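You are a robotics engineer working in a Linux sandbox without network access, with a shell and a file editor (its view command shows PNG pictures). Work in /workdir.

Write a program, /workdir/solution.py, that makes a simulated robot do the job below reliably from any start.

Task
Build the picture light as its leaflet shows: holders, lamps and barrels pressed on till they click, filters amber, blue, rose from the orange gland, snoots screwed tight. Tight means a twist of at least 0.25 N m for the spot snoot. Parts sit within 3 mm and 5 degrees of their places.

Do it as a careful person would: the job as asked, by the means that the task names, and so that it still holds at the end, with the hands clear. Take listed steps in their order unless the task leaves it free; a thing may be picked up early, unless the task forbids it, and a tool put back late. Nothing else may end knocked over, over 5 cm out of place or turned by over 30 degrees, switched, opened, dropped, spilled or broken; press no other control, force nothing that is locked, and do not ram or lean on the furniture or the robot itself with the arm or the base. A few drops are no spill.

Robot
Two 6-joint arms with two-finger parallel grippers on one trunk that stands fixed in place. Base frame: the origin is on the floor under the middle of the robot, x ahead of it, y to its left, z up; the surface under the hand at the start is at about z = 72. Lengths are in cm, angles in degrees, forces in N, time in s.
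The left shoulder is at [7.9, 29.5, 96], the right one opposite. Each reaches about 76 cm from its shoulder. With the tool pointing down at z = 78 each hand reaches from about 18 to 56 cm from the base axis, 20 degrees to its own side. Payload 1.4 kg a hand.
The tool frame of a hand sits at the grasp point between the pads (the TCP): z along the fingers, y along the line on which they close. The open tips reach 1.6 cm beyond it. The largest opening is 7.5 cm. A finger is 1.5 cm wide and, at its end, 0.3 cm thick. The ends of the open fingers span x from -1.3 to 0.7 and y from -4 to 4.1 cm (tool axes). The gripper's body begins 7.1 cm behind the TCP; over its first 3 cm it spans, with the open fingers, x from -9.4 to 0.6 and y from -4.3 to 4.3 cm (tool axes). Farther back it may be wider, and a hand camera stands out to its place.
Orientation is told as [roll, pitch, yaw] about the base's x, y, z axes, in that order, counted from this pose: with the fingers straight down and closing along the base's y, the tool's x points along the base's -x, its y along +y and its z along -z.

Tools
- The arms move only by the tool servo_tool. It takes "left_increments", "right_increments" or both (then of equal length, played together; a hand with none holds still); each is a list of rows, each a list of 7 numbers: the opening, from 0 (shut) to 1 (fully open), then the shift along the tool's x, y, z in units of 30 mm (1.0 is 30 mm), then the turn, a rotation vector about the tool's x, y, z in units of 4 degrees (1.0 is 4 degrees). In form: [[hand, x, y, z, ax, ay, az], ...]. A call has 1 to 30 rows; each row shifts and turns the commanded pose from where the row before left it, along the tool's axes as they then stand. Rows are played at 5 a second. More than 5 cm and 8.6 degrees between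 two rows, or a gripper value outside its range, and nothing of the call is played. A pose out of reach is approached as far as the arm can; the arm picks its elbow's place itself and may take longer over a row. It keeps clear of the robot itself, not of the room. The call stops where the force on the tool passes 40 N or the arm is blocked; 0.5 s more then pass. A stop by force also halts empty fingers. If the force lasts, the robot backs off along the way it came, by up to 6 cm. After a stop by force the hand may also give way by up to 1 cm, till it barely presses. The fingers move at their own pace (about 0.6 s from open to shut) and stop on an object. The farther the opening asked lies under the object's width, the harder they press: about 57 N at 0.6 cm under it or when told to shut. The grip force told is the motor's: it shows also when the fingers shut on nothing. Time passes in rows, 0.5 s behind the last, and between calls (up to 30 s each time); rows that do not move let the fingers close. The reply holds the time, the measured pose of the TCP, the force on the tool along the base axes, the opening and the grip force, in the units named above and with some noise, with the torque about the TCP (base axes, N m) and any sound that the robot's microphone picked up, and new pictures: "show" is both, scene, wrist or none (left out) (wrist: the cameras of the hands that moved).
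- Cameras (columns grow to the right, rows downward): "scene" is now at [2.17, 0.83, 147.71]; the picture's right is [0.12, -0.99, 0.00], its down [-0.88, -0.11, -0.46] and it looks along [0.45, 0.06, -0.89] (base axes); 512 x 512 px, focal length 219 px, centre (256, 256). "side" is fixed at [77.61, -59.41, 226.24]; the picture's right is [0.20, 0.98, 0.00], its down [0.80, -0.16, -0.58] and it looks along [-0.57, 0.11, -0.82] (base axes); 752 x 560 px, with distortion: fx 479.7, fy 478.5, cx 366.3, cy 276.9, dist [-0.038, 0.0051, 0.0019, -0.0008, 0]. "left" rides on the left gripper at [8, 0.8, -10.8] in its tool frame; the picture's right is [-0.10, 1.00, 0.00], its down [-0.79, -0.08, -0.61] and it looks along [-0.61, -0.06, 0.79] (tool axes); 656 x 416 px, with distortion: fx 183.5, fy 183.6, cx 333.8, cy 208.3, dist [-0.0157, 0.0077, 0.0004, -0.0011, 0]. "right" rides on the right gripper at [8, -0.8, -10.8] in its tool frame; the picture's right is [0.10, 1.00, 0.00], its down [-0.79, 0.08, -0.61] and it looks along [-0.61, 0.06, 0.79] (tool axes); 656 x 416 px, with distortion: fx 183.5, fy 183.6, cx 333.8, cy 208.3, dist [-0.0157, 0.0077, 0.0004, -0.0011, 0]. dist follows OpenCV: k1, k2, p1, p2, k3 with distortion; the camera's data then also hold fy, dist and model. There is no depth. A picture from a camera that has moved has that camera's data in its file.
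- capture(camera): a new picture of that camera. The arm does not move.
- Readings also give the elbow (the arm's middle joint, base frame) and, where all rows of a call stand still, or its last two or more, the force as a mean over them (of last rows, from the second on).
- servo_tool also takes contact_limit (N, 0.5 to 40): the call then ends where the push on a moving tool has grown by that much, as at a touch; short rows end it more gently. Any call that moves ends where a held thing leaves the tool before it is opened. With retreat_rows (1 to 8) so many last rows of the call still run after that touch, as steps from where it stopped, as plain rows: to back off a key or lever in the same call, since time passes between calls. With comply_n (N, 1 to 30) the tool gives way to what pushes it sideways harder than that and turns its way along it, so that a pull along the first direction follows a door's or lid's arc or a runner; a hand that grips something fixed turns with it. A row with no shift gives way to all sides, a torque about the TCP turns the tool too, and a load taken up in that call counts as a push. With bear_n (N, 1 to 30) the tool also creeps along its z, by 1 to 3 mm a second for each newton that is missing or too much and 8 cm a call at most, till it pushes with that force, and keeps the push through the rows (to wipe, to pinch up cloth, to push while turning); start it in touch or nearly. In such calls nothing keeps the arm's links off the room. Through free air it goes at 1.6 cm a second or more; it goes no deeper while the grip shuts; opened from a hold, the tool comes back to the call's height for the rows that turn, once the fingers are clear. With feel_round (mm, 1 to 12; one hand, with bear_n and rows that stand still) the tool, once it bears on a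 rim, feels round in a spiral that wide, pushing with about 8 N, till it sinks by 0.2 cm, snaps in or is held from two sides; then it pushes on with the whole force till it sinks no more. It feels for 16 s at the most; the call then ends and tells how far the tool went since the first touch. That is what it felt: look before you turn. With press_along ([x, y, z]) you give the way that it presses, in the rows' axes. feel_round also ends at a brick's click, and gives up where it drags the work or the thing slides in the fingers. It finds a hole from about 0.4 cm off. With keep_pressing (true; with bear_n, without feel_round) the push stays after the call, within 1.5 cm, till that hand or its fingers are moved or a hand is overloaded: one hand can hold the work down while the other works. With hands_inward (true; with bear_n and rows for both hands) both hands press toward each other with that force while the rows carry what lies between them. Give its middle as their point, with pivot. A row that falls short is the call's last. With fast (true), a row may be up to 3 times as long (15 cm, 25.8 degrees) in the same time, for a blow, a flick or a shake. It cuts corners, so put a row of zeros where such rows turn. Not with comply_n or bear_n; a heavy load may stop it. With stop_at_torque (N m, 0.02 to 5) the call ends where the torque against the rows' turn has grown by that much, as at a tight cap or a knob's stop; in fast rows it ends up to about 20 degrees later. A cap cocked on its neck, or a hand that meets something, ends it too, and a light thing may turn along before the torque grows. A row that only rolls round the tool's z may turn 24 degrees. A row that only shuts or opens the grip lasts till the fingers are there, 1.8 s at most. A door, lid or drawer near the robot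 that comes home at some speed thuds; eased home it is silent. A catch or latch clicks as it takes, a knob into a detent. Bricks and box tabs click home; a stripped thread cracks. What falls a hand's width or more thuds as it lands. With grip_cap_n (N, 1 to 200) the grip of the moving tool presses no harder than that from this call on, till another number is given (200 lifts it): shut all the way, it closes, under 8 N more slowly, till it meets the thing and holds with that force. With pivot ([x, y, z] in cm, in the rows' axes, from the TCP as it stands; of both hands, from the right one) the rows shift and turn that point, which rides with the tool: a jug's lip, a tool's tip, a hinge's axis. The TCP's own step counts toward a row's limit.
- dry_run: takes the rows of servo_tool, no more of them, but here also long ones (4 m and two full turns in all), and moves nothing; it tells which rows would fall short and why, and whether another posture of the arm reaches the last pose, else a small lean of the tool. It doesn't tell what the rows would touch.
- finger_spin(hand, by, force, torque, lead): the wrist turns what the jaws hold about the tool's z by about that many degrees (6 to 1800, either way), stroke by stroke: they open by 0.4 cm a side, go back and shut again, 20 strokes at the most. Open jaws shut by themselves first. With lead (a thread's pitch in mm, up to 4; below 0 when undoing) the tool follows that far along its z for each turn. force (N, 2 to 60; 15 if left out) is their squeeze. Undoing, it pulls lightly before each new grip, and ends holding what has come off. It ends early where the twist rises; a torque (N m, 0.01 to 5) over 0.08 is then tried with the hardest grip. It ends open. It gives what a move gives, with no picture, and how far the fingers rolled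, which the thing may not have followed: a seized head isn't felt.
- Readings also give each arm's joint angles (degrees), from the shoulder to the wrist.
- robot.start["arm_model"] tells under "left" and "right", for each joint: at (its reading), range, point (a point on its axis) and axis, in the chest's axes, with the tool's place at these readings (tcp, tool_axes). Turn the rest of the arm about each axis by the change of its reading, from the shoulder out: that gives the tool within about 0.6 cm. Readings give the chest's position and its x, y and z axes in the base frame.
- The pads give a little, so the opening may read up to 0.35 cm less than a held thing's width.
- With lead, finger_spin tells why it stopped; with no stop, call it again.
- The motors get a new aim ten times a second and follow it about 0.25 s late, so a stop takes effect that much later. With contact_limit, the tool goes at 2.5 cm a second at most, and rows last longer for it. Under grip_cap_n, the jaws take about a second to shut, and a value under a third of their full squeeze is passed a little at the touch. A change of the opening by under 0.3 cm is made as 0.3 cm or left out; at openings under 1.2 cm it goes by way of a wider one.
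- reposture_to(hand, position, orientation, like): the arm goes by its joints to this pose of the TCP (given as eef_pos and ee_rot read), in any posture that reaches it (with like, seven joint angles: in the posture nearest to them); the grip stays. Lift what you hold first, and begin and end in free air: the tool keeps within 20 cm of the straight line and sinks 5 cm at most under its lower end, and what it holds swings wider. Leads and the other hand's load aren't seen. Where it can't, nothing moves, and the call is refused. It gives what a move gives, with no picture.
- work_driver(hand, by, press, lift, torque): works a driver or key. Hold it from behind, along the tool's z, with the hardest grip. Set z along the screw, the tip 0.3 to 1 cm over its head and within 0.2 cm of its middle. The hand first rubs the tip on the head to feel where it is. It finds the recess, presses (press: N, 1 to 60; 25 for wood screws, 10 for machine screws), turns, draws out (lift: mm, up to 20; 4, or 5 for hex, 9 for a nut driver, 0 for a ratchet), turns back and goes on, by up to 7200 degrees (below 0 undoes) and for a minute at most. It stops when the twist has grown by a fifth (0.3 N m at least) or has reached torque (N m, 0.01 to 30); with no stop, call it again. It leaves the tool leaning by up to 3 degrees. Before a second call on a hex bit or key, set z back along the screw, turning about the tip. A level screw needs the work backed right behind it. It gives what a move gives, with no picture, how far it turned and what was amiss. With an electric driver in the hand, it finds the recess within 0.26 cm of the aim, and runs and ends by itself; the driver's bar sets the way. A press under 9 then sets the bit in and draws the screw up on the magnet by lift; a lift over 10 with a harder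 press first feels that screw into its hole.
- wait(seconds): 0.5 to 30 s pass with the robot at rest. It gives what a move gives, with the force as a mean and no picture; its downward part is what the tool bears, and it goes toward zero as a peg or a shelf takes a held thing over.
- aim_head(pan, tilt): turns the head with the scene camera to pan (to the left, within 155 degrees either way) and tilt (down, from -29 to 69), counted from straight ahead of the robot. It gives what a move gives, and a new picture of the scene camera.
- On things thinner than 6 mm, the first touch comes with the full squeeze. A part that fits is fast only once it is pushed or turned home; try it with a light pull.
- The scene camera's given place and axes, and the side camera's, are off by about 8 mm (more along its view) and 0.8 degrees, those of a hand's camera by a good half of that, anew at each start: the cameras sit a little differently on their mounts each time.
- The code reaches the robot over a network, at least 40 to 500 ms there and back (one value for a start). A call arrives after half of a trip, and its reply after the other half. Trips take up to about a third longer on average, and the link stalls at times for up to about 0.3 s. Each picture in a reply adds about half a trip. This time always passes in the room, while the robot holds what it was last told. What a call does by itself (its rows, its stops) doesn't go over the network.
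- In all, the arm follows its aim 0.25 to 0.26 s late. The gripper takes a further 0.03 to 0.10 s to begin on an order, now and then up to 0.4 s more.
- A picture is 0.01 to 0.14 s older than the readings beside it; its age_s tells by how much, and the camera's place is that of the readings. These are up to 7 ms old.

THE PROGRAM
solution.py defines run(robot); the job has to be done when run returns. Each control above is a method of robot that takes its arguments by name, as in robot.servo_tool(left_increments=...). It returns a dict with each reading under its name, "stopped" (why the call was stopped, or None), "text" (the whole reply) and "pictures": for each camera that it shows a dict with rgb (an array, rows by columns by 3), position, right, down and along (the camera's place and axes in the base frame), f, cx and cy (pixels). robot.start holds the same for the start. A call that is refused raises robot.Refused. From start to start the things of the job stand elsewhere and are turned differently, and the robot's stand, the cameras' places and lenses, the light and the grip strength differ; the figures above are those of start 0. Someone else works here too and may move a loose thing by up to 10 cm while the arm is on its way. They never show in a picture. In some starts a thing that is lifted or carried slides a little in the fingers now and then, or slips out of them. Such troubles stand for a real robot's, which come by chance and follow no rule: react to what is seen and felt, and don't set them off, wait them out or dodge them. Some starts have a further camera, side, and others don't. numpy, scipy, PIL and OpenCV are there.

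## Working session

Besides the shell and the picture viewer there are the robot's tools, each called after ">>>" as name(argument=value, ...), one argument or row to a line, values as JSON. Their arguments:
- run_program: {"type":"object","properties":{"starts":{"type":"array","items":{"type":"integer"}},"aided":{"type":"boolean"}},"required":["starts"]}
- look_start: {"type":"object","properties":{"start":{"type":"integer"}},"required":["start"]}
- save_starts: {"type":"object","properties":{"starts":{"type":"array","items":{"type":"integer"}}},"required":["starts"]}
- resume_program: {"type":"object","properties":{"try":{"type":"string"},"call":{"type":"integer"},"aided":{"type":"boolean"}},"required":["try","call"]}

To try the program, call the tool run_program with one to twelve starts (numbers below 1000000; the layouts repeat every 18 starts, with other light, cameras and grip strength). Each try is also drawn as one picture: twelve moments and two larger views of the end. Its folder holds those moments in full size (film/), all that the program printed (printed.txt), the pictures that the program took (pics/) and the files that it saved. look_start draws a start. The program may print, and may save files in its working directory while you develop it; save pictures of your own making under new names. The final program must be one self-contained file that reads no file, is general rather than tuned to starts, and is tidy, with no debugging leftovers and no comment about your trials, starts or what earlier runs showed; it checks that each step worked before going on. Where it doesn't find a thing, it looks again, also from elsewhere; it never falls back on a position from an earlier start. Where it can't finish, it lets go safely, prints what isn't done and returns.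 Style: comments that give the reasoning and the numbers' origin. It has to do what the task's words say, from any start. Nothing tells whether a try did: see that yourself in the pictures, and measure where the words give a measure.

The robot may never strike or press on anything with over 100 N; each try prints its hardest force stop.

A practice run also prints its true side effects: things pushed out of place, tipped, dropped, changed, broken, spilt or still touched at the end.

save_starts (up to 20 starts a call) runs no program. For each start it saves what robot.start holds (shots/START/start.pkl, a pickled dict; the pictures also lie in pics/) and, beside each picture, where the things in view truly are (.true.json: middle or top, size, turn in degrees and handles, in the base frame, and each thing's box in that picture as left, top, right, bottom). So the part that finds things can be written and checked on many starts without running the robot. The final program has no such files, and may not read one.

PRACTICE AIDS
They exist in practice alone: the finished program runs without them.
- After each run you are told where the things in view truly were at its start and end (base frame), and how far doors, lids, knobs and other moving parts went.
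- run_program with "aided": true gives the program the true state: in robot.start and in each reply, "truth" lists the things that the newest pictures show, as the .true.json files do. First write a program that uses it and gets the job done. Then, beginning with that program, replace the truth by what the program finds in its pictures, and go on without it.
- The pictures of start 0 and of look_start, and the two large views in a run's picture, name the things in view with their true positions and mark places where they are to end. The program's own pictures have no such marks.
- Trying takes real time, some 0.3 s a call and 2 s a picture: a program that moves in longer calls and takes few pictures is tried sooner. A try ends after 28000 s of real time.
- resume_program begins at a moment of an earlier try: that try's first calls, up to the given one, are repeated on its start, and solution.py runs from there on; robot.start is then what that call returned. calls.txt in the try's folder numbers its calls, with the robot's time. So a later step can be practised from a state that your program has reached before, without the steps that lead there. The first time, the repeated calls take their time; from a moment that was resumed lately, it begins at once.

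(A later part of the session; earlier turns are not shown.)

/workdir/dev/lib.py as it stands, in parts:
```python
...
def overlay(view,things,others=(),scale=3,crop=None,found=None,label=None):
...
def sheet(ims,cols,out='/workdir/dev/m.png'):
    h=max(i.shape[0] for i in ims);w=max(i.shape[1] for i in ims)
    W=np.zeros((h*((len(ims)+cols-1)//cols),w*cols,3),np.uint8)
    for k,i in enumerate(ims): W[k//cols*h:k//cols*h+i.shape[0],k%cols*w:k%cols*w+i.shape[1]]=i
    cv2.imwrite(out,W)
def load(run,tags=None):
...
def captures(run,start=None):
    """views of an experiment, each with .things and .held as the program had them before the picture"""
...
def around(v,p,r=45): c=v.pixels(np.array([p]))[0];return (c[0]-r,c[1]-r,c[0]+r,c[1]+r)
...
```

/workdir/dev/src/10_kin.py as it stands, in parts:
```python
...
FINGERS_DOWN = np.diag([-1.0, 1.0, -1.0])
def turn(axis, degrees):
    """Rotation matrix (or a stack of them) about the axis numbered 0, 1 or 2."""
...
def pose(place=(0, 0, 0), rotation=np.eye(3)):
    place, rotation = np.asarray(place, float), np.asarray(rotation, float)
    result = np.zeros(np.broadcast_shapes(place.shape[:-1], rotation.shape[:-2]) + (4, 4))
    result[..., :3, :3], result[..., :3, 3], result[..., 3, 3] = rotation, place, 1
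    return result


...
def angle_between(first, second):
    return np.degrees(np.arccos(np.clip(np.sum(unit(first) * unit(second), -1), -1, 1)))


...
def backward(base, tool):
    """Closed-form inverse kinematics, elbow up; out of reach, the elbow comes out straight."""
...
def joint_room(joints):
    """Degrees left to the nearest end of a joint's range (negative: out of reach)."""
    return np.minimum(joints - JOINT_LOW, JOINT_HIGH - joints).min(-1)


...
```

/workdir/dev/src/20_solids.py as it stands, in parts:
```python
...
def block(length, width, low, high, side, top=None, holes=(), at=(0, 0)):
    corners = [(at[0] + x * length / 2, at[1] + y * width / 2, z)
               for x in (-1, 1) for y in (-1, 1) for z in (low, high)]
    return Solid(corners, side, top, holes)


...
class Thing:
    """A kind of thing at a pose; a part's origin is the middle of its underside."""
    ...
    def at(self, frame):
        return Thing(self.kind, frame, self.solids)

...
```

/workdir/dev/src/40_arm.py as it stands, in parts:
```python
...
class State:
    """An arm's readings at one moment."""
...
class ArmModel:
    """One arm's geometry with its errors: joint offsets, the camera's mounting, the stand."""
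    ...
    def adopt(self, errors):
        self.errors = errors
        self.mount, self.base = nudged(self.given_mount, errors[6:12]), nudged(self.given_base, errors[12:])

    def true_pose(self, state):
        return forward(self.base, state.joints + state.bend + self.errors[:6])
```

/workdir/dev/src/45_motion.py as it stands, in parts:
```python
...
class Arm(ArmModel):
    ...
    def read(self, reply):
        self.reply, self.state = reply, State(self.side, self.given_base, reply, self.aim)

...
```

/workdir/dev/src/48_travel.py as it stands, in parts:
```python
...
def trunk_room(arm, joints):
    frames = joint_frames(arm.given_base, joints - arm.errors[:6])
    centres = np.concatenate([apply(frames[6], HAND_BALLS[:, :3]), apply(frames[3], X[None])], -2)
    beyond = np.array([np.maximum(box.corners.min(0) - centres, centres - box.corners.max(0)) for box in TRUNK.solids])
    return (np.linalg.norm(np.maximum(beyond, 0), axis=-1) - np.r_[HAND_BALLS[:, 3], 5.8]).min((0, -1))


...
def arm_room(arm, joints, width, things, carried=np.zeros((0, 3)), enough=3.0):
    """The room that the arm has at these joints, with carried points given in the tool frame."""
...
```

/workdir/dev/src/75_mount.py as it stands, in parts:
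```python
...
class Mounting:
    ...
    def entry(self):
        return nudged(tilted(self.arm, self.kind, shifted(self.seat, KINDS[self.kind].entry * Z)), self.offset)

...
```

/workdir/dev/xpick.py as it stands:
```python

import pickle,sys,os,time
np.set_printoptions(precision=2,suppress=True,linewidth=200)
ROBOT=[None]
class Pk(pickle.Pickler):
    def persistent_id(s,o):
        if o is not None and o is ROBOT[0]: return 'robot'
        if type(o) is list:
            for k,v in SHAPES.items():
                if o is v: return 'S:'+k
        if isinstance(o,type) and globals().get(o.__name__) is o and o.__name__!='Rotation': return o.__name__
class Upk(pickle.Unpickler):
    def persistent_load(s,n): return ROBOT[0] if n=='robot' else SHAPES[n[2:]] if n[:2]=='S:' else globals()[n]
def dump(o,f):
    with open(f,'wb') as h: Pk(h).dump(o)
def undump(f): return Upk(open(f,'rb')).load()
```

```bash
cd /workdir/runs; for r in 042_start65 042_start67 042_start69 042_start58; do echo == $r; grep -h "TRIAL\|TROUBLE\|Error\|File \|heard: [^s]\|real \|\] plug" $r/out.txt | cut -c1-170 | head -40; done
```

```text
== 042_start65
[140 235s] plug 0.67 40.4
[246 410s] TROUBLE a pose was out of reach
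  File "solution.py", line 2465, in run
  File "solution.py", line 2562, in main
  File "solution.py", line 1734, in approach
  File "solution.py", line 1475, in go_above
  File "solution.py", line 1086, in travel
  File "solution.py", line 1082, in move
  File "solution.py", line 888, in route
[279 453s] real 797 cpu 135
== 042_start67
[135 230s] plug 0.12 95.8
[138 235s] plug 0.08 96.8
[141 240s] plug 0.18 88.4
[155 248s] TROUBLE no clear way leads there
[160 256s] plug 0.03 176.6
[163 261s] plug 0.01 19.6
[166 266s] plug 0.01 169.0
[166 266s] TROUBLE the lamp's plug does not show clearly
[214 353s] plug 0.08 151.4
[217 358s] plug 0.01 151.6
[220 364s] plug 0.09 47.6
[220 364s] TROUBLE the lamp's plug does not show clearly
[227 378s] plug 0.08 7.7
[230 384s] plug 0.2 171.5
[244 391s] TROUBLE no clear way leads there
[277 459s] plug 0.03 169.9
[280 464s] plug 0.2 -1.3
[367 623s] TROUBLE the lamp does not find its socket
[373 638s] plug 0.07 159.0
[376 643s] plug 0.09 3.5
[379 648s] plug 0.13 51.5
[379 648s] TROUBLE the lamp's plug does not show clearly
[379 648s] real 1120 cpu 180
== 042_start69
[135 239s] plug 0.46 22.3
[247 441s] TRIAL V0 aim 2.0 -1.5 at 4.8 0.0 1.57(1.6 t2 b0) 1.61(1.6 t2 b0) 1.71(1.7 t3 b0) 1.69(1.7 t2 b1) lean 19
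[255 458s] TRIAL V1 aim 2.0 1.5 at 3.2 0.8 1.40(1.4 t6 b1) 1.04(1.0 t7 b2) 0.27(0.3 t1 b1) lean 19
[264 479s] TRIAL V2 aim 2.0 0.0 at 2.2 -0.7 1.37(1.4 t7 b1) 1.21(1.2 t8 b0) 0.74(0.8 t2 b0) 0.56(0.6 t2 b1) lean 19
[271 494s] TRIAL V3 aim 2.0 1.5 at 3.7 1.6 0.99(1.0 t14 b0) 0.99(1.0 t14 b0) 1.19(1.2 t7 b1) 0.87(0.9 t7 b1) lean 19
[282 515s] TRIAL V0 aim 3.5 0.0 at 4.6 1.3 1.25(1.2 t13 b0) 1.12(1.1 t14 b1) 0.26(0.2 t3 b3) lean 26
[293 538s] TRIAL V1 aim 3.5 -1.5 at -2.7 0.9 0.45(0.2 t5 b5) 0.46(0.2 t5 b5) 0.34(0.3 t3 b3) lean 26
[304 562s] TRIAL V2 aim 3.5 -1.5 at -0.8 0.9 0.45(0.3 t6 b6) 0.43(0.3 t6 b6) 0.31(0.3 t2 b2) lean 25
[314 581s] TRIAL V3 aim 3.5 0.0 at -1.0 0.5 0.42(0.3 t6 b6) 0.42(0.3 t6 b6) 0.32(0.3 t2 b2) lean 25
[325 602s] TRIAL V0 aim 0.5 1.5 at -1.7 -0.6 0.32(0.3 t6 b6) 0.31(0.3 t6 b6) 0.23(0.3 t2 b2) lean 24
[336 626s] TRIAL V1 aim 0.5 1.5 at 4.9 0.2 0.29(0.3 t6 b6) 0.28(0.3 t6 b6) 0.19(0.2 t2 b2) lean 24
[347 649s] TRIAL V2 aim 0.5 -1.5 at -5.3 -0.6 0.14(0.3 t5 b5) 0.13(0.3 t5 b5) 0.02(0.2 t2 b2) lean 24
[357 668s] TRIAL V3 aim 0.5 -1.5 at -2.8 0.1 0.16(0.3 t6 b6) 0.16(0.3 t6 b6) 0.07(0.2 t2 b2) lean 24
[368 689s] TRIAL V0 aim 2.0 1.5 at -3.0 -0.3 0.13(0.3 t6 b6) 0.10(0.3 t6 b6) 0.02(0.3 t1 b1) lean 23
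[379 713s] TRIAL V1 aim 2.0 1.5 at -2.3 0.1 0.22(0.2 t6 b6) 0.24(0.2 t6 b6) 0.19(0.3 t2 b1) lean 23
[390 736s] TRIAL V2 aim 2.0 1.5 at -2.4 0.0 0.17(0.2 t6 b6) 0.19(0.2 t6 b6) 0.11(0.3 t2 b2) lean 23
[400 755s] TRIAL V3 aim 2.0 -1.5 at -2.8 -0.1 0.08(0.2 t6 b6) 0.08(0.2 t6 b6) -0.02(0.3 t1 b1) lean 23
[411 776s] TRIAL V0 aim 3.5 -1.5 at -3.2 -0.6 0.01(0.3 t6 b6) -0.02(0.3 t6 b6) -0.08(0.2 t1 b1) lean 23
[422 800s] TRIAL V1 aim 3.5 1.5 at -3.5 -0.3 0.05(0.2 t5 b5) 0.00(0.2 t5 b5) -0.07(0.2 t1 b1) lean 22
[424 805s]   | servo_tool heard: pop
[432 824s] TRIAL V2 aim 3.5 1.5 at 5.7 0.5 1.10(0.2 t8 b8) 1.14(0.2 t8 b8) 1.05(0.3 t1 b1) 1.07(0.3 t1 b1) lean 22
[443 848s] TRIAL V3 aim 3.5 1.5 at 5.0 -0.8 1.24(0.2 t5 b5) 1.24(0.2 t5 b5) 1.10(0.3 t1 b1) 1.11(0.3 t1 b1) lean 22
[454 871s] TRIAL V0 aim 0.5 -1.5 at 3.1 -2.3 1.30(0.2 t6 b6) 1.33(0.2 t6 b6) 1.24(0.3 t1 b1) 1.25(0.3 t1 b1) lean 22
[462 891s] TRIAL V1 aim 0.5 0.0 at 4.0 -1.5 1.28(0.2 t5 b5) 1.35(0.2 t5 b5) 1.23(0.2 t1 b1) 1.22(0.2 t2 b2) lean 22
[470 911s] TRIAL V2 aim 0.5 1.5 at 4.0 1.1 1.28(0.3 t3 b3) 1.35(0.3 t3 b3) 1.30(0.2 t1 b1) 1.33(0.2 t1 b1) lean 22
[478 929s] TRIAL V3 aim 0.5 -1.5 at 3.7 -2.1 1.29(0.2 t5 b5) 1.29(0.2 t5 b5) 1.24(0.2 t1 b1) 1.24(0.2 t1 b1) lean 22
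[490 954s] TRIAL V0 aim 2.0 -1.5 at 4.4 -2.5 1.27(0.3 t5 b5) 1.32(0.3 t5 b5) 1.29(0.2 t1 b1) 1.29(0.2 t1 b1) lean 22
[491 956s] real 2325 cpu 144
== 042_start58
[137 235s] plug 0.42 142.5
[246 421s] TRIAL V0 aim 2.0 1.5 at 3.8 0.7 1.36(1.4 t6 b0) 1.20(1.2 t8 b1) 0.72(0.8 t0 b0) 0.58(0.6 t0 b1) lean 15
[252 434s] TRIAL V1 aim 2.0 0.0 at 3.4 -0.4 1.30(1.4 t6 b1) 0.79(0.8 t7 b1) 0.15(0.3 t1 b1) lean 15
[261 452s] TRIAL V2 aim 2.0 0.0 at -1.0 -1.0 0.51(0.5 t7 b0) 0.52(0.5 t7 b0) 0.17(0.3 t1 b1) lean 15
[270 472s] TRIAL V3 aim 2.0 -1.5 at 1.9 -2.3 0.94(0.8 t6 b5) 0.94(0.8 t6 b5) 0.89(0.8 t1 b2) 0.46(0.3 t1 b1) lean 15
[281 492s] TRIAL V0 aim 3.5 0.0 at 1.5 -0.6 1.00(0.8 t5 b5) 0.72(0.5 t7 b1) 0.32(0.2 t3 b3) lean 15
[289 512s] TRIAL V1 aim 3.5 -1.5 at 4.2 -0.7 1.44(1.5 t7 b1) 0.97(1.0 t8 b1) 0.81(0.9 t3 b1) 0.57(0.6 t3 b0) lean 15
[297 531s] TRIAL V2 aim 3.5 1.5 at 4.7 -0.3 1.54(1.6 t3 b1) 1.13(1.1 t5 b1) 0.70(0.7 t3 b0) 0.41(0.4 t3 b1) lean 14
[304 546s] TRIAL V3 aim 3.5 -1.5 at 5.2 -0.8 1.51(1.5 t4 b1) 1.51(1.5 t4 b1) 1.67(1.7 t3 b1) 1.10(1.0 t2 b2) lean 14
[313 564s] TRIAL V0 aim 0.5 1.5 at 1.7 -0.1 1.59(1.5 t4 b2) 1.29(1.1 t6 b2) 0.74(0.8 t3 b1) 0.34(0.2 t2 b3) lean 14
[324 586s] TRIAL V1 aim 0.5 1.5 at -0.4 -0.5 0.50(0.2 t5 b5) 0.51(0.2 t5 b5) 0.37(0.3 t1 b1) lean 14
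[331 602s] TRIAL V2 aim 0.5 0.0 at 0.0 0.5 1.01(0.7 t6 b4) 0.73(0.5 t7 b3) 0.39(0.2 t3 b3) lean 14
[338 617s] TRIAL V3 aim 0.5 0.0 at 0.2 -0.6 0.95(0.7 t5 b3) 0.95(0.7 t5 b3) 0.90(0.8 t2 b2) 0.47(0.2 t2 b2) lean 14
[347 637s] TRIAL V0 aim 2.0 0.0 at 4.6 0.5 1.68(1.5 t6 b1) 1.40(1.2 t8 b1) 0.66(0.6 t3 b1) 0.39(0.3 t2 b2) lean 13
[359 664s] TRIAL V1 aim 2.0 0.0 at -0.6 -0.5 0.53(0.2 t4 b4) 0.56(0.2 t4 b4) 0.41(0.3 t2 b2) 0.43(0.3 t2 b2) lean 13
[366 682s] TRIAL V2 aim 2.0 -1.5 at 2.3 -1.3 0.97(0.7 t5 b4) 0.82(0.6 t8 b1) 0.88(0.8 t1 b2) 0.41(0.3 t1 b1) lean 13
[377 704s] TRIAL V3 aim 2.0 -1.5 at 0.1 -1.4 0.55(0.3 t5 b5) 0.55(0.3 t5 b5) 0.43(0.3 t1 b1) 0.47(0.3 t1 b1) lean 13
[389 728s] TRIAL V0 aim 3.5 -1.5 at 0.1 -1.1 0.54(0.3 t5 b5) 0.55(0.3 t5 b5) 0.40(0.2 t1 b1) 0.46(0.3 t1 b1) lean 13
[400 750s] TRIAL V1 aim 3.5 1.5 at 0.4 -1.2 0.44(0.2 t5 b5) 0.45(0.2 t5 b5) 0.31(0.3 t1 b1) lean 13
[407 766s] TRIAL V2 aim 3.5 0.0 at 3.5 -1.0 0.95(0.7 t6 b5) 0.71(0.6 t8 b2) 0.26(0.2 t2 b2) lean 13
[417 783s] TRIAL V3 aim 3.5 1.5 at -0.1 -1.6 0.31(0.2 t4 b4) 0.31(0.2 t4 b4) 0.15(0.2 t2 b2) lean 13
[424 797s] TRIAL V0 aim 0.5 0.0 at -0.5 0.2 0.17(0.2 t5 b5) 0.22(0.2 t5 b5) 0.03(0.2 t2 b2) lean 13
[435 819s] TRIAL V1 aim 0.5 1.5 at -0.8 -2.3 0.23(0.2 t5 b5) 0.26(0.2 t5 b5) 0.09(0.3 t2 b2) lean 13
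[442 835s] TRIAL V2 aim 0.5 0.0 at -0.8 -1.5 0.18(0.2 t5 b5) 0.21(0.2 t5 b5) 0.01(0.2 t2 b2) lean 12
[449 848s] TRIAL V3 aim 0.5 -1.5 at -2.0 -1.2 0.10(0.2 t5 b5) 0.10(0.2 t5 b5) -0.09(0.3 t2 b2) lean 12
[460 871s] TRIAL V0 aim 2.0 0.0 at -0.3 -0.3 0.51(0.2 t6 b6) 0.53(0.2 t6 b6) 0.16(0.3 t6 b6) lean 23
[471 895s] TRIAL V1 aim 2.0 1.5 at 10.2 4.3 -0.02(0.2 t2 b2) 0.03(0.2 t2 b2) 0.00(0.2 t9 b9) lean -1
[474 900s] TROUBLE the snoot does not show in the fingers
[477 908s] TROUBLE the snoot does not show in the fingers
[478 914s] real 2215 cpu 131
```

```bash
cd /workdir/dev; cat > t49.py <<'E'
exec(open('/workdir/dev/lib.py').read())
import re
def plugs(run):
    D=[];V=captures(run);log=pickle.load(open('/workdir/runs/'+run+'/log.pkl','rb'))
    for c in [int(m) for m in re.findall(r'\[(\d+) \d+s\] plug',open('/workdir/runs/'+run+'/out.txt').read())]:
        v=[v for v in V if v.i==c]
        if not v: continue
        v=v[0];S=v.entry['state'];side=[s for s in S['held']][0]
        a=ArmModel(side,log[0]['rep']);a.adopt(S['errors'][side]);a.base=S['base'][side]
        s=State(side,a.given_base,[e for e in log[:v.i] if 'left_eef_pos' in e['rep']][-1]['rep'],v.entry['aim'][side])
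        tool=a.true_pose(s);lamp=Thing('lamp',tool@S['held'][side][1]);v.entry=None;D.append((run,c,v,lamp,tool,s.width))
    return D
if __name__=='__main__':
    D=sum((plugs(r) for r in sys.argv[1:]),[]);dump(D,'plugs2.pk')
    sheet([overlay(v,[l.at(l.frame)] if k%3==0 else [],scale=3,crop=around(v,l.frame[:3,3],36),label='%s %d %.0f'%(r[-2:],c,angle_between(v.eye-l.frame[:3,3],-l.frame[:3,2]))) for k,(r,c,v,l,_,_) in enumerate(D)],7)
E
python3 t49.py 042_start67 042_start65 042_start69 042_start58; cd ../runs; s(){ grep -v "\] bar 0\|\] stack" $1/out.txt | awk -F'[][ ]' -v a=$2 -v b=$3 '$2>=a && $2<=b' | cut -c1-175; echo; }; s 042_start67 128 215 | grep -v peck; s 042_start65 236 280;  tail -5 042_start65/out.txt
```

```text
[128 219s] width 3.38
[130 221s] held lamp [0.83 0.76] lean 35.8 moved [ 0.1   0.05 -0.09]
[135 230s] plug 0.12 95.8
[138 235s] plug 0.08 96.8
[141 240s] plug 0.18 88.4
[155 248s] TROUBLE no clear way leads there
[160 256s] plug 0.03 176.6
[163 261s] plug 0.01 19.6
[166 266s] plug 0.01 169.0
[166 266s] TROUBLE the lamp's plug does not show clearly
[166 266s] stop? 13.4 inf [27.26  4.71 73.85] 68
[173 282s] held lamp [0.88 0.82] lean 35.7 moved [-0.01 -0.06  0.02]
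[174 286s] put down [-0.08 -0.15  0.1 ]
[177 290s] seen 1 0.3 [-0.08 -0.06 -0.01] [-0.   -0.    3.25]
[186 304s] seen 3 0.55 [-0.04  0.01  0.02] [-0.06  0.02  3.93]
[186 304s] FETCH lamp [27.66  6.11 74.53] tilt 68 slot 2 left cost 8.5 lean 35.0 width 3.38
[190 310s] seen 1 0.3 [-0.11 -0.05 -0.  ] [ 0.01 -0.   -1.97]
[199 324s] seen 3 0.56 [-0.05 -0.01  0.  ] [-0.12  0.03 -0.64]
[204 332s] reach [-0.11  0.16 -0.28] step [ 0.01  3.29  0.   -3.39 -0.   -0.01] lag [-0.42  0.53  0.17 -1.11 -0.8   0.64] lean [-0.12 -0.95  0.14]
[205 336s] reach [ 0.09  0.07 -0.01] step [ 0.01  2.23  0.   -2.33 -0.   -0.01] lag [-0.41  0.98 -0.11 -0.61 -0.76 -0.14] lean [-0.4  -1.57  0.25]
[206 337s] width 3.31
[208 339s] held lamp [0.85 0.8 ] lean 35.0 moved [0.25 0.08 0.16]
[214 353s] plug 0.08 151.4

[237 395s] held amber [0.78 0.78] lean 18.1 moved [0.07 0.04 0.06]
[242 404s] peck 3 aim [ 0.4   0.   -0.53] reached [-0.5  -0.4  -4.26] chance 0.9 filter[44.0, -14.3, 85.2] y141 t7 barrel[44.2, -14.2, 82.1] y139 t0
[243 406s] straight [ 0.02 -0.15  0.  ] [-0.05 -0.07  0.27] [3.99 1.06 7.1 ]
[246 410s] TROUBLE a pose was out of reach
[256 425s] filter 0.82 [ 0.05 -0.23  0.06] 2.7
[256 425s] CHECKPOINT n4 call 256
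[256 425s] FETCH snoot [29.3  32.31 75.09] tilt 0 slot 2 left cost 3.9 lean -5.0 width 5.58
[262 441s] seen 1 0.53 [-0.12  0.09 -0.02] [-0.   -0.01 -0.  ]
[263 446s] reach [-0.35 -0.02 -0.21] step [-0.    3.26  0.   -2.69 -0.    0.  ] lag [ 0.27  0.95 -0.48 -0.32 -0.    0.41] lean [-0.01  0.    0.34]
[264 449s] reach [-0.03  0.07 -0.07] step [-0.    2.19  0.   -1.83 -0.    0.  ] lag [-0.11  0.94 -0.04 -0.38  0.03 -0.18] lean [-0.06 -0.86 -0.37]
[265 451s] width 5.6
[267 453s] held snoot [1.15 1.08] lean -4.3 moved [0.06 0.09 0.01]
[279 453s] real 797 cpu 135

               ~~~~~^^^^^^^^^^^^^^^^^^^^^^^^^^^^^^^^^^^^^^^^^^^
  File "solution.py", line 888, in route
    raise Trouble("no clear way leads there")
<run_path>.Trouble: no clear way leads there
[279 453s] real 797 cpu 135
```

View /workdir/dev/m.png

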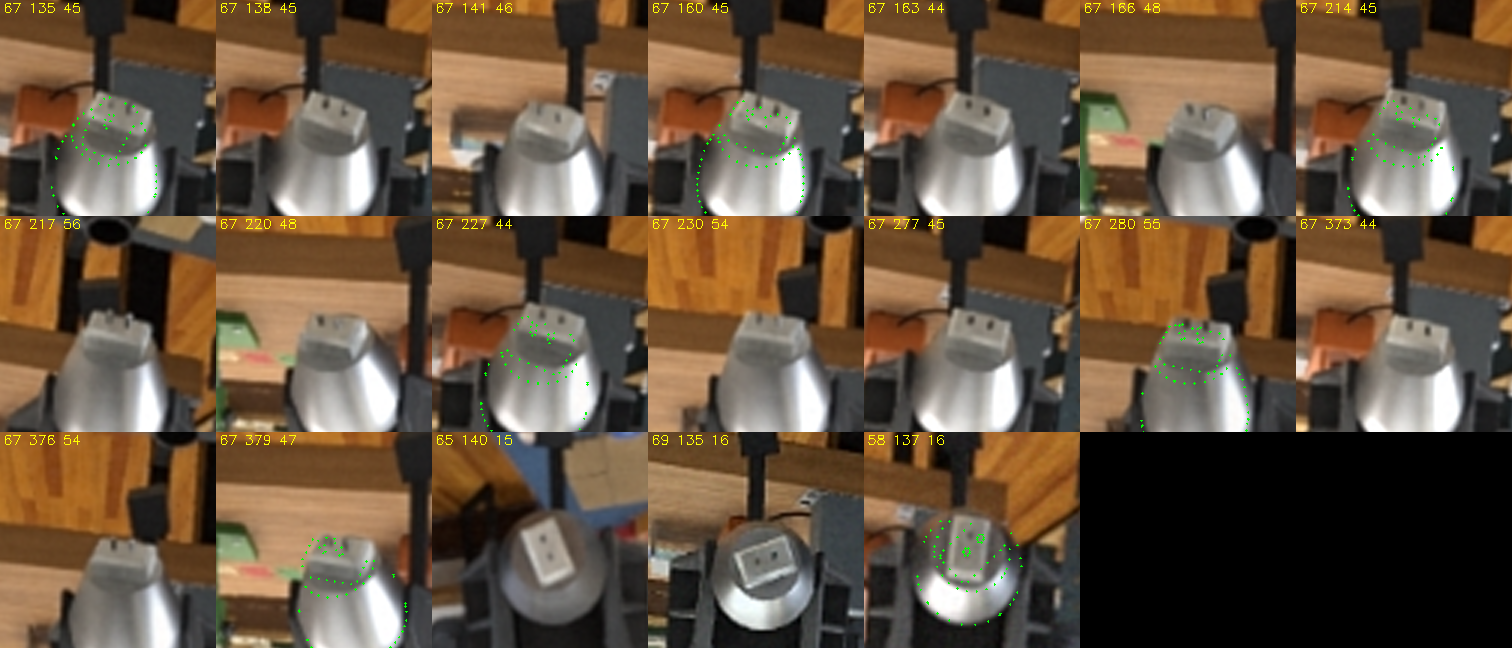

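```bash
cd /workdir/dev; cat > t52.py <<'E'
exec(open('/workdir/dev/lib.py').read())
n,B,st=undump('/workdir/runs/042_start65/n4.ck');arm=B.arms[0]
for z in (96,104,110,116):
  for x,y,yaw in ((38,0,80),(42,0,70),(45,0,60),(35,-3,70)):
    o=[]
    for lean in range(70,156,10):
        j=backward(arm.base,pose([x,y,z],turn(2,-yaw)@turn(1,-lean)@FINGERS_DOWN))
        o.append('%d:%d/%d'%(lean,joint_room(j),min(trunk_room(arm,j),arm_room(arm,j,4,[Thing('f',pose(),[block(200,200,60,82,UNKNOWN)])],enough=9))))
    print(z,x,y,yaw,*o)
for run,lo,hi in (('042_start65',244,279),('042_start67',141,156)):
  log=pickle.load(open('/workdir/runs/%s/log.pkl'%run,'rb'))
  for i in range(lo,hi):
    e=log[i]
    if e['fn']=='dry_run' or 'out of reach' in e['rep']['text']: print(i,e['fn'],list(e['kw']),len(list(e['kw'].values())[0]),' '.join(l for l in e['rep']['text'].split('\n') if 'short' in l or 'reach' in l)[:330])
    if i>lo+27: break
E
python3 t52.py
```

```text
96 38 0 80 70:22/7 80:17/5 90:15/3 100:-15/1 110:-40/0 120:-57/-1 130:-68/-3 140:-75/-6 150:-79/-9
96 42 0 70 70:31/7 80:27/5 90:16/3 100:-9/1 110:-31/0 120:-48/-1 130:-60/-3 140:-67/-6 150:-72/-9
96 45 0 60 70:40/7 80:38/5 90:17/3 100:-5/1 110:-26/0 120:-42/-1 130:-54/-3 140:-62/-6 150:-67/-9
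96 35 -3 70 70:32/7 80:26/5 90:13/3 100:-12/1 110:-35/0 120:-53/-1 130:-65/-3 140:-73/-6 150:-79/-9
104 38 0 80 70:22/9 80:17/9 90:14/9 100:5/9 110:-21/7 120:-42/6 130:-56/4 140:-65/1 150:-72/-1
104 42 0 70 70:30/9 80:27/9 90:25/9 100:10/9 110:-13/7 120:-33/6 130:-48/4 140:-58/1 150:-65/-1
104 45 0 60 70:37/9 80:36/9 90:36/9 100:14/9 110:-8/7 120:-27/6 130:-42/4 140:-53/1 150:-60/-1
104 35 -3 70 70:25/9 80:24/9 90:26/9 100:11/9 110:-13/7 120:-34/6 130:-51/4 140:-63/1 150:-71/-1
110 38 0 80 70:22/9 80:17/9 90:14/9 100:15/9 110:-6/9 120:-28/9 130:-44/9 140:-55/7 150:-63/4
110 42 0 70 70:30/9 80:27/9 90:25/9 100:25/9 110:1/9 120:-19/9 130:-36/9 140:-48/7 150:-57/4
110 45 0 60 70:36/9 80:32/9 90:32/9 100:29/9 110:6/9 120:-13/9 130:-30/9 140:-43/7 150:-52/4
110 35 -3 70 70:24/9 80:21/9 90:20/9 100:24/9 110:4/9 120:-17/9 130:-36/9 140:-51/7 150:-61/4
116 38 0 80 70:22/9 80:17/9 90:14/9 100:15/9 110:9/9 120:-13/9 130:-30/9 140:-43/9 150:-53/9
116 42 0 70 70:30/9 80:27/9 90:25/9 100:25/9 110:16/9 120:-5/9 130:-22/9 140:-36/9 150:-47/9
116 45 0 60 70:38/9 80:32/9 90:30/9 100:31/9 110:21/9 120:0/9 130:-17/9 140:-31/9 150:-42/9
116 35 -3 70 70:26/9 80:21/9 90:18/9 100:19/9 110:21/9 120:0/9 130:-20/9 140:-37/9 150:-49/9
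244 servo_tool ['right_increments', 'grip_cap_n'] 4 right hand out of reach, approached as far as the arm can: row 1 (row 1: the arm can't take that pose from this posture; short by 0.0 cm and 3.0 degrees)
248 dry_run ['right_increments'] 10 every row is in reach
251 dry_run ['right_increments'] 10 every row is in reach
254 dry_run ['right_increments'] 10 every row is in reach
257 dry_run ['right_increments'] 15 every row is in reach
259 dry_run ['left_increments'] 11 every row is in reach
261 dry_run ['left_increments'] 8 every row is in reach
268 dry_run ['left_increments'] 14 left hand would fall short: row 13, 14 (row 13: joint 4 at its end (1 is at the shoulder); short by 1.3 cm and 3.0 degrees; no clear posture reaches the last pose from here; it does with the tool turned by [8.0, -13.0, -2.0] degrees about the base axes)
269 dry_run ['left_increments'] 16 left hand would fall short: row 15, 16 (row 15: joint 4 at its end (1 is at the shoulder); short by 0.9 cm and 2.0 degrees; no clear posture reaches the last pose from here; it does with the tool turned by [8.0, -13.0, -2.0] degrees about the base axes)
270 dry_run ['left_increments'] 16 left hand would fall short: row 15, 16 (row 15: joint 4 at its end (1 is at the shoulder); short by 2.9 cm and 6.0 degrees; no clear posture reaches the last pose from here; it does with the tool turned by [8.0, -13.0, -2.0] degrees about the base axes)
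271 dry_run ['left_increments'] 18 left hand would fall short: row 17, 18 (row 17: joint 4 at its end (1 is at the shoulder); short by 1.1 cm and 2.0 degrees; no clear posture reaches the last pose from here; it does with the tool turned by [8.0, -13.0, -2.0] degrees about the base axes)
272 dry_run ['left_increments'] 20 left hand would fall short: row 18, 19, 20 (row 18: joint 4 at its end (1 is at the shoulder); short by 1.0 cm and 2.0 degrees; no clear posture reaches the last pose from here; it does with the tool turned by [8.0, -13.0, -2.0] degrees about the base axes)
142 dry_run ['right_increments'] 16 every row is in reach
144 dry_run ['left_increments'] 20 left hand would fall short: row 19 (row 19: joint 4 at its end (1 is at the shoulder); short by 2.8 cm and 6.0 degrees; no clear posture reaches the last pose from here; it does with the tool turned by [8.0, -13.0, 0.0] degrees about the base axes)
145 dry_run ['left_increments'] 19 left hand would fall short: row 19 (row 19: joint 4 at its end (1 is at the shoulder); short by 2.2 cm and 8.0 degrees; no clear posture reaches the last pose from here; it does with the tool turned by [7.0, -13.0, 0.0] degrees about the base axes)
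146 dry_run ['left_increments'] 23 left hand would fall short: row 22 (row 22: joint 4 at its end (1 is at the shoulder); short by 2.8 cm and 6.0 degrees; no clear posture reaches the last pose from here; it does with the tool turned by [8.0, -13.0, 0.0] degrees about the base axes)
147 dry_run ['left_increments'] 22 left hand would fall short: row 21 (row 21: joint 4 at its end (1 is at the shoulder); short by 2.7 cm and 6.0 degrees; no clear posture reaches the last pose from here; it does with the tool turned by [8.0, -13.0, 0.0] degrees about the base axes)
148 dry_run ['left_increments'] 18 left hand would fall short: row 15, 16 (row 15: joint 4 at its end (1 is at the shoulder); short by 1.0 cm and 4.0 degrees; no clear posture reaches the last pose from here; it does with the tool turned by [7.0, -13.0, 0.0] degrees about the base axes)
149 dry_run ['left_increments'] 18 left hand would fall short: row 15, 16 (row 15: joint 4 at its end (1 is at the shoulder); short by 0.8 cm and 4.0 degrees; no clear posture reaches the last pose from here; it does with the tool turned by [7.0, -13.0, 0.0] degrees about the base axes)
150 dry_run ['left_increments'] 21 left hand would fall short: row 18, 19 (row 18: joint 4 at its end (1 is at the shoulder); short by 1.8 cm and 7.0 degrees; no clear posture reaches the last pose from here; it does with the tool turned by [7.0, -13.0, 0.0] degrees about the base axes)
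151 dry_run ['left_increments'] 21 left hand would fall short: row 18, 19 (row 18: joint 4 at its end (1 is at the shoulder); short by 1.4 cm and 6.0 degrees; no clear posture reaches the last pose from here; it does with the tool turned by [7.0, -13.0, 0.0] degrees about the base axes)
152 dry_run ['left_increments'] 20 left hand would fall short: row 17, 18 (row 17: joint 4 at its end (1 is at the shoulder); short by 0.9 cm and 4.0 degrees; no clear posture reaches the last pose from here; it does with the tool turned by [7.0, -13.0, 0.0] degrees about the base axes)
153 dry_run ['left_increments'] 20 left hand would fall short: row 17, 18 (row 17: joint 4 at its end (1 is at the shoulder); short by 0.9 cm and 4.0 degrees; no clear posture reaches the last pose from here; it does with the tool turned by [7.0, -13.0, 0.0] degrees about the base axes)
154 dry_run ['left_increments'] 23 left hand would fall short: row 22 (row 22: joint 4 at its end (1 is at the shoulder); short by 2.4 cm and 5.0 degrees; no clear posture reaches the last pose from here; it does with the tool turned by [8.0, -13.0, 0.0] degrees about the base axes)
155 dry_run ['left_increments'] 25 left hand would fall short: row 24 (row 24: joint 4 at its end (1 is at the shoulder); short by 2.3 cm and 5.0 degrees; no clear posture reaches the last pose from here; it does with the tool turned by [8.0, -13.0, 0.0] degrees about the base axes)
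```

```bash
cd /workdir; ls; wc -l dev/src/*; cat dev/go.sh dev/mk.sh dev/xdo.py; cat dev/xs.py
```

```text
__pycache__
dev
pics
runs
shots
solution.py
start0
    13 dev/src/00_head.py
   148 dev/src/10_kin.py
   137 dev/src/20_solids.py
    40 dev/src/25_shapes.py
    40 dev/src/27_hand.py
   158 dev/src/30_view.py
    59 dev/src/32_fit.py
    62 dev/src/40_arm.py
   156 dev/src/45_motion.py
    88 dev/src/48_travel.py
   134 dev/src/50_calib.py
    75 dev/src/55_bench.py
   231 dev/src/60_plan.py
   221 dev/src/70_handling.py
   244 dev/src/75_mount.py
   108 dev/src/77_screw.py
    53 dev/src/80_survey.py
   237 dev/src/82_find.py
   212 dev/src/90_main.py
  2416 total
#!/bin/bash
# go.sh [upto] [resume]
(cat /workdir/dev/xdo.py; echo "RESUME=${2:-None}"; echo "def main(robot,B,S): job(robot,B,S,${1:-7})") | /workdir/dev/mk.sh
#!/bin/bash
(cat /workdir/dev/src/*.py /workdir/dev/xpick.py /workdir/dev/xbase.py; cat) > /workdir/solution.py
python3 -m pyflakes /workdir/solution.py 2>/dev/null | grep -i undefined; python3 -m py_compile /workdir/solution.py
def fetch1(B,kind,slot):
    G=holds(kind);best=[]
    for p in B.loose:
        if p.kind==kind and p.frame[2,2]>.99:
            pl=Plan(B,p,slot,G);c=pl.picks();best.append((c.min(),len(best),pl,*np.unravel_index(c.argmin(),c.shape)))
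    c,_,pl,k,g=min(best);arm=B.arms[k];p=pl.part;note('FETCH',kind,arm.side,p.frame[:3,3],'cost',round(c,1),'lean',lean_of(G[g]))
    arm.opening=pick_opening(kind);B.travel(arm,backward(arm.base,shifted(p.frame@inverse(G[g]),APPROACH*Z)))
    v=look_round(B,arm);f=p.frame.copy();q=fit_things([v],[p],B.scene(),LYING[:5]+(LYING[5] if kind in KEYED else .01,),(8,6,4,3,2,1.5));note('seen',round(q,2),p.frame[:3,3]-f[:3,3],to_vector(p.frame[:3,:3]@f[:3,:3].T))
    take(B,arm,p,G[g])
    if kind=='lamp': see_plug(B,arm)
    c,t=seat_costs(B,arm,kind,slot,p.grip[None]);note('seat cost',c,t)
    return Mounting(B,arm,slot,t[0])
def done(B,M):
    p=M.arm.held;p.frame=M.seat;B.stations[M.slot][p.kind]=p;let_go(M.arm);r=M.arm.robot.capture(camera=M.arm.side);note('TRUTH',truth_near(r,p.frame[:3,3]))
def tr(arm,c):
    r=arm.reply;o=''
    for t in r.get('truth',[]):
        if t['name']=='ceiling bar' or (NAMES.get(t['name']) in('snoot','barrel','holder') and np.hypot(*(np.array(t['centre'][:2])-c[:2]))<2): o+=' %s%.1f y%.0f'%(t['name'][-3:],t['centre'][2],t['yaw'])
    return o
def about(c,deg,tool): return pose(c)@pose(rotation=turn(2,deg))@pose(-c)@tool
def twist(arm,c):
    s=arm.state;return s.torque[2]+np.cross(arm.tool[:3,3]-c,s.force)[2]/100
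def truth_all(B):
    T={}
    for e in LOG:
        for t in e['rep'].get('truth',[]): T[(t['name'],tuple(np.round(np.array(t['centre'])/1.5)))]=t
    T=list(T.values());b=[t for t in T if t['name']=='ceiling bar'][-1]
    M=B.bar.frame@pose(rotation=turn(2,180*(b['yaw']>0)))@inverse(pose([*b['centre'][:2],BOARD_TOP],turn(2,b['yaw']))@pose([.9,0,0]))
    return [(NAMES[t['name']],apply(M,np.array([t['centre']]))[0],t.get('tilt') or 0,t['yaw']) for t in T if t['name'] in NAMES]
def compare(B):
    T=truth_all(B);o=[]
    for p in B.loose:
        k,c,t,y=min(T,key=lambda t:np.linalg.norm(t[1]-p.middle));e=np.linalg.norm(c-p.middle);dt=angle_between(p.frame[:3,2],Z)-t
        if k!=p.kind or e>.4 or abs(dt)>2 or t>5: o.append('%s%s t%d e%.1f dt%.0f'%('' if k==p.kind else 'WRONG ',p.kind,t,e,dt))
    note('RESULT',' | '.join(o),'MISSING',B.missing)
LIMIT=2400
def after_step(stage):
    if NOW[0]>LIMIT: raise RuntimeError('dev time limit')
    B=stage.bench;n=sum(p.fast for p in B.built)
    if not any(a.held for a in B.arms) and n!=getattr(B,'nck',0):
        B.nck=n;checkpoint('n%d'%n,B.order)
def job(robot,B,order,upto=7):
    if order is None: order=prepare(B)
    B.order=order
    if RESUME:
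        for a in B.arms: a.forget_aim()
    if not B.built: clear_behind(B)
    for st in stages_for(B,order)[:upto]:
        if not st.carry_out(): note('GAVE UP',st.kind);empty_hands(st);return
    for a in B.arms: B.clear_away(a)
    note('ALL DONE')
Bench.last_place=None;Arm.clicks=0
Arm.task=None;Arm.failed=[]
Bench.bar_lost=False
def _ga(s,n):
    if n=='friction': s.friction=FRICTION.copy();return s.friction
    raise AttributeError(n)
Arm.__getattr__=_ga
Bench.order=None
def bear(M,forces):
    a=M.arm;a.send(a.state.joints+a.lead(a.joints,M.part[:3,3],np.array(forces)),2)
def tz(M):
    T=M.arm.reply.get('truth',[]);s=M.seat[:3,3]
    g=lambda n:min([t for t in T if NAMES.get(t['name'])==n] or [dict(centre=[0,0,0],tilt=0)],key=lambda t:np.linalg.norm(np.array(t['centre'])-s))
    a,b=g('snoot'),g('barrel');return '%.2f(%.1f t%s b%s)'%(M.height,a['centre'][2]-b['centre'][2]-3.53,a.get('tilt'),b.get('tilt'))
def main(robot,B,S):
    order=prepare(B);rng=np.random.default_rng(int(robot.start['left_eef_pos'][0]*100));slot=int(rng.integers(3))
    for kind in ('holder','lamp','barrel','amber','snoot'):
        ps=[p for p in B.loose if p.kind==kind];ps.sort(key=lambda p:Plan(B,p,slot).first_grasp()[0])
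        for p in ps[1:]: B.loose.remove(p);B.neighbours.append(p)
        st=Stage(B,kind,[slot])
        if kind!='snoot':
            if not st.carry_out(): return
    while not any(a.held for a in B.arms):
        try: st.step()
        except Trouble as t: note('TROUBLE',t);back_off(B)
    arm=[a for a in B.arms if a.held][0];cost,spin,slot=st.best_seat(arm,False)
    KINDS['snoot']=KINDS['snoot']._replace(tilt=7)
    M=Mounting(B,arm,slot,spin);search,height=M.approach();t0=NOW[0]
    out=unit((M.seat[:3,3]-arm.base[:3,3])*[1,1,0]);side=np.cross(Z,out)
    for n in range(28):
      try:
        v=n%4;e=(.2,.35,.05,.2,.35,.05,.2)[n//4];l=rng.choice([-.15,0,.15])
        M.offset[:3]=e*out+l*side
        M.hover(height);M.sight();M.set_wrist(.1);M.swing(-.6);r=M.part[:3,3]-M.seat[:3,3];o=[tz(M)]
        a=np.radians(45)*np.arange(1,17)[:,None];ramp=np.minimum(np.arange(1,17)/3,1)[:,None]
        if v==0: bear(M,(ramp*(-3*out-5*Z))[:5])
        if v==1: bear(M,[*(ramp*(3*(np.cos(a)*out+np.sin(a)*side)-1.5*out-5*Z)),-2*out-5*Z])
        if v==2: bear(M,[*(ramp*(3*np.sin(a)*side-2.5*out-5*Z))])
        o.append(tz(M));M.straighten();o.append(tz(M))
        if M.height>.4: bear(M,[*(ramp*(3.5*(np.cos(a)*out+np.sin(a)*side)-5*Z)),-5*Z]);o.append(tz(M))
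        note('TRIAL V%d'%v,'aim %.1f %.1f'%(10*e,10*l),'at %.1f %.1f'%(10*r@out,10*r@side),*o,'lean %.0f'%lean_of(arm.held.grip))
        arm.follow(arm.line_to(shifted(arm.tool,2.8*Z)),1.0)
        if NOW[0]>t0+520: break
      except Trouble as t:
        note('TROUBLE',t);back_off(B)
        if not arm.held: return
```

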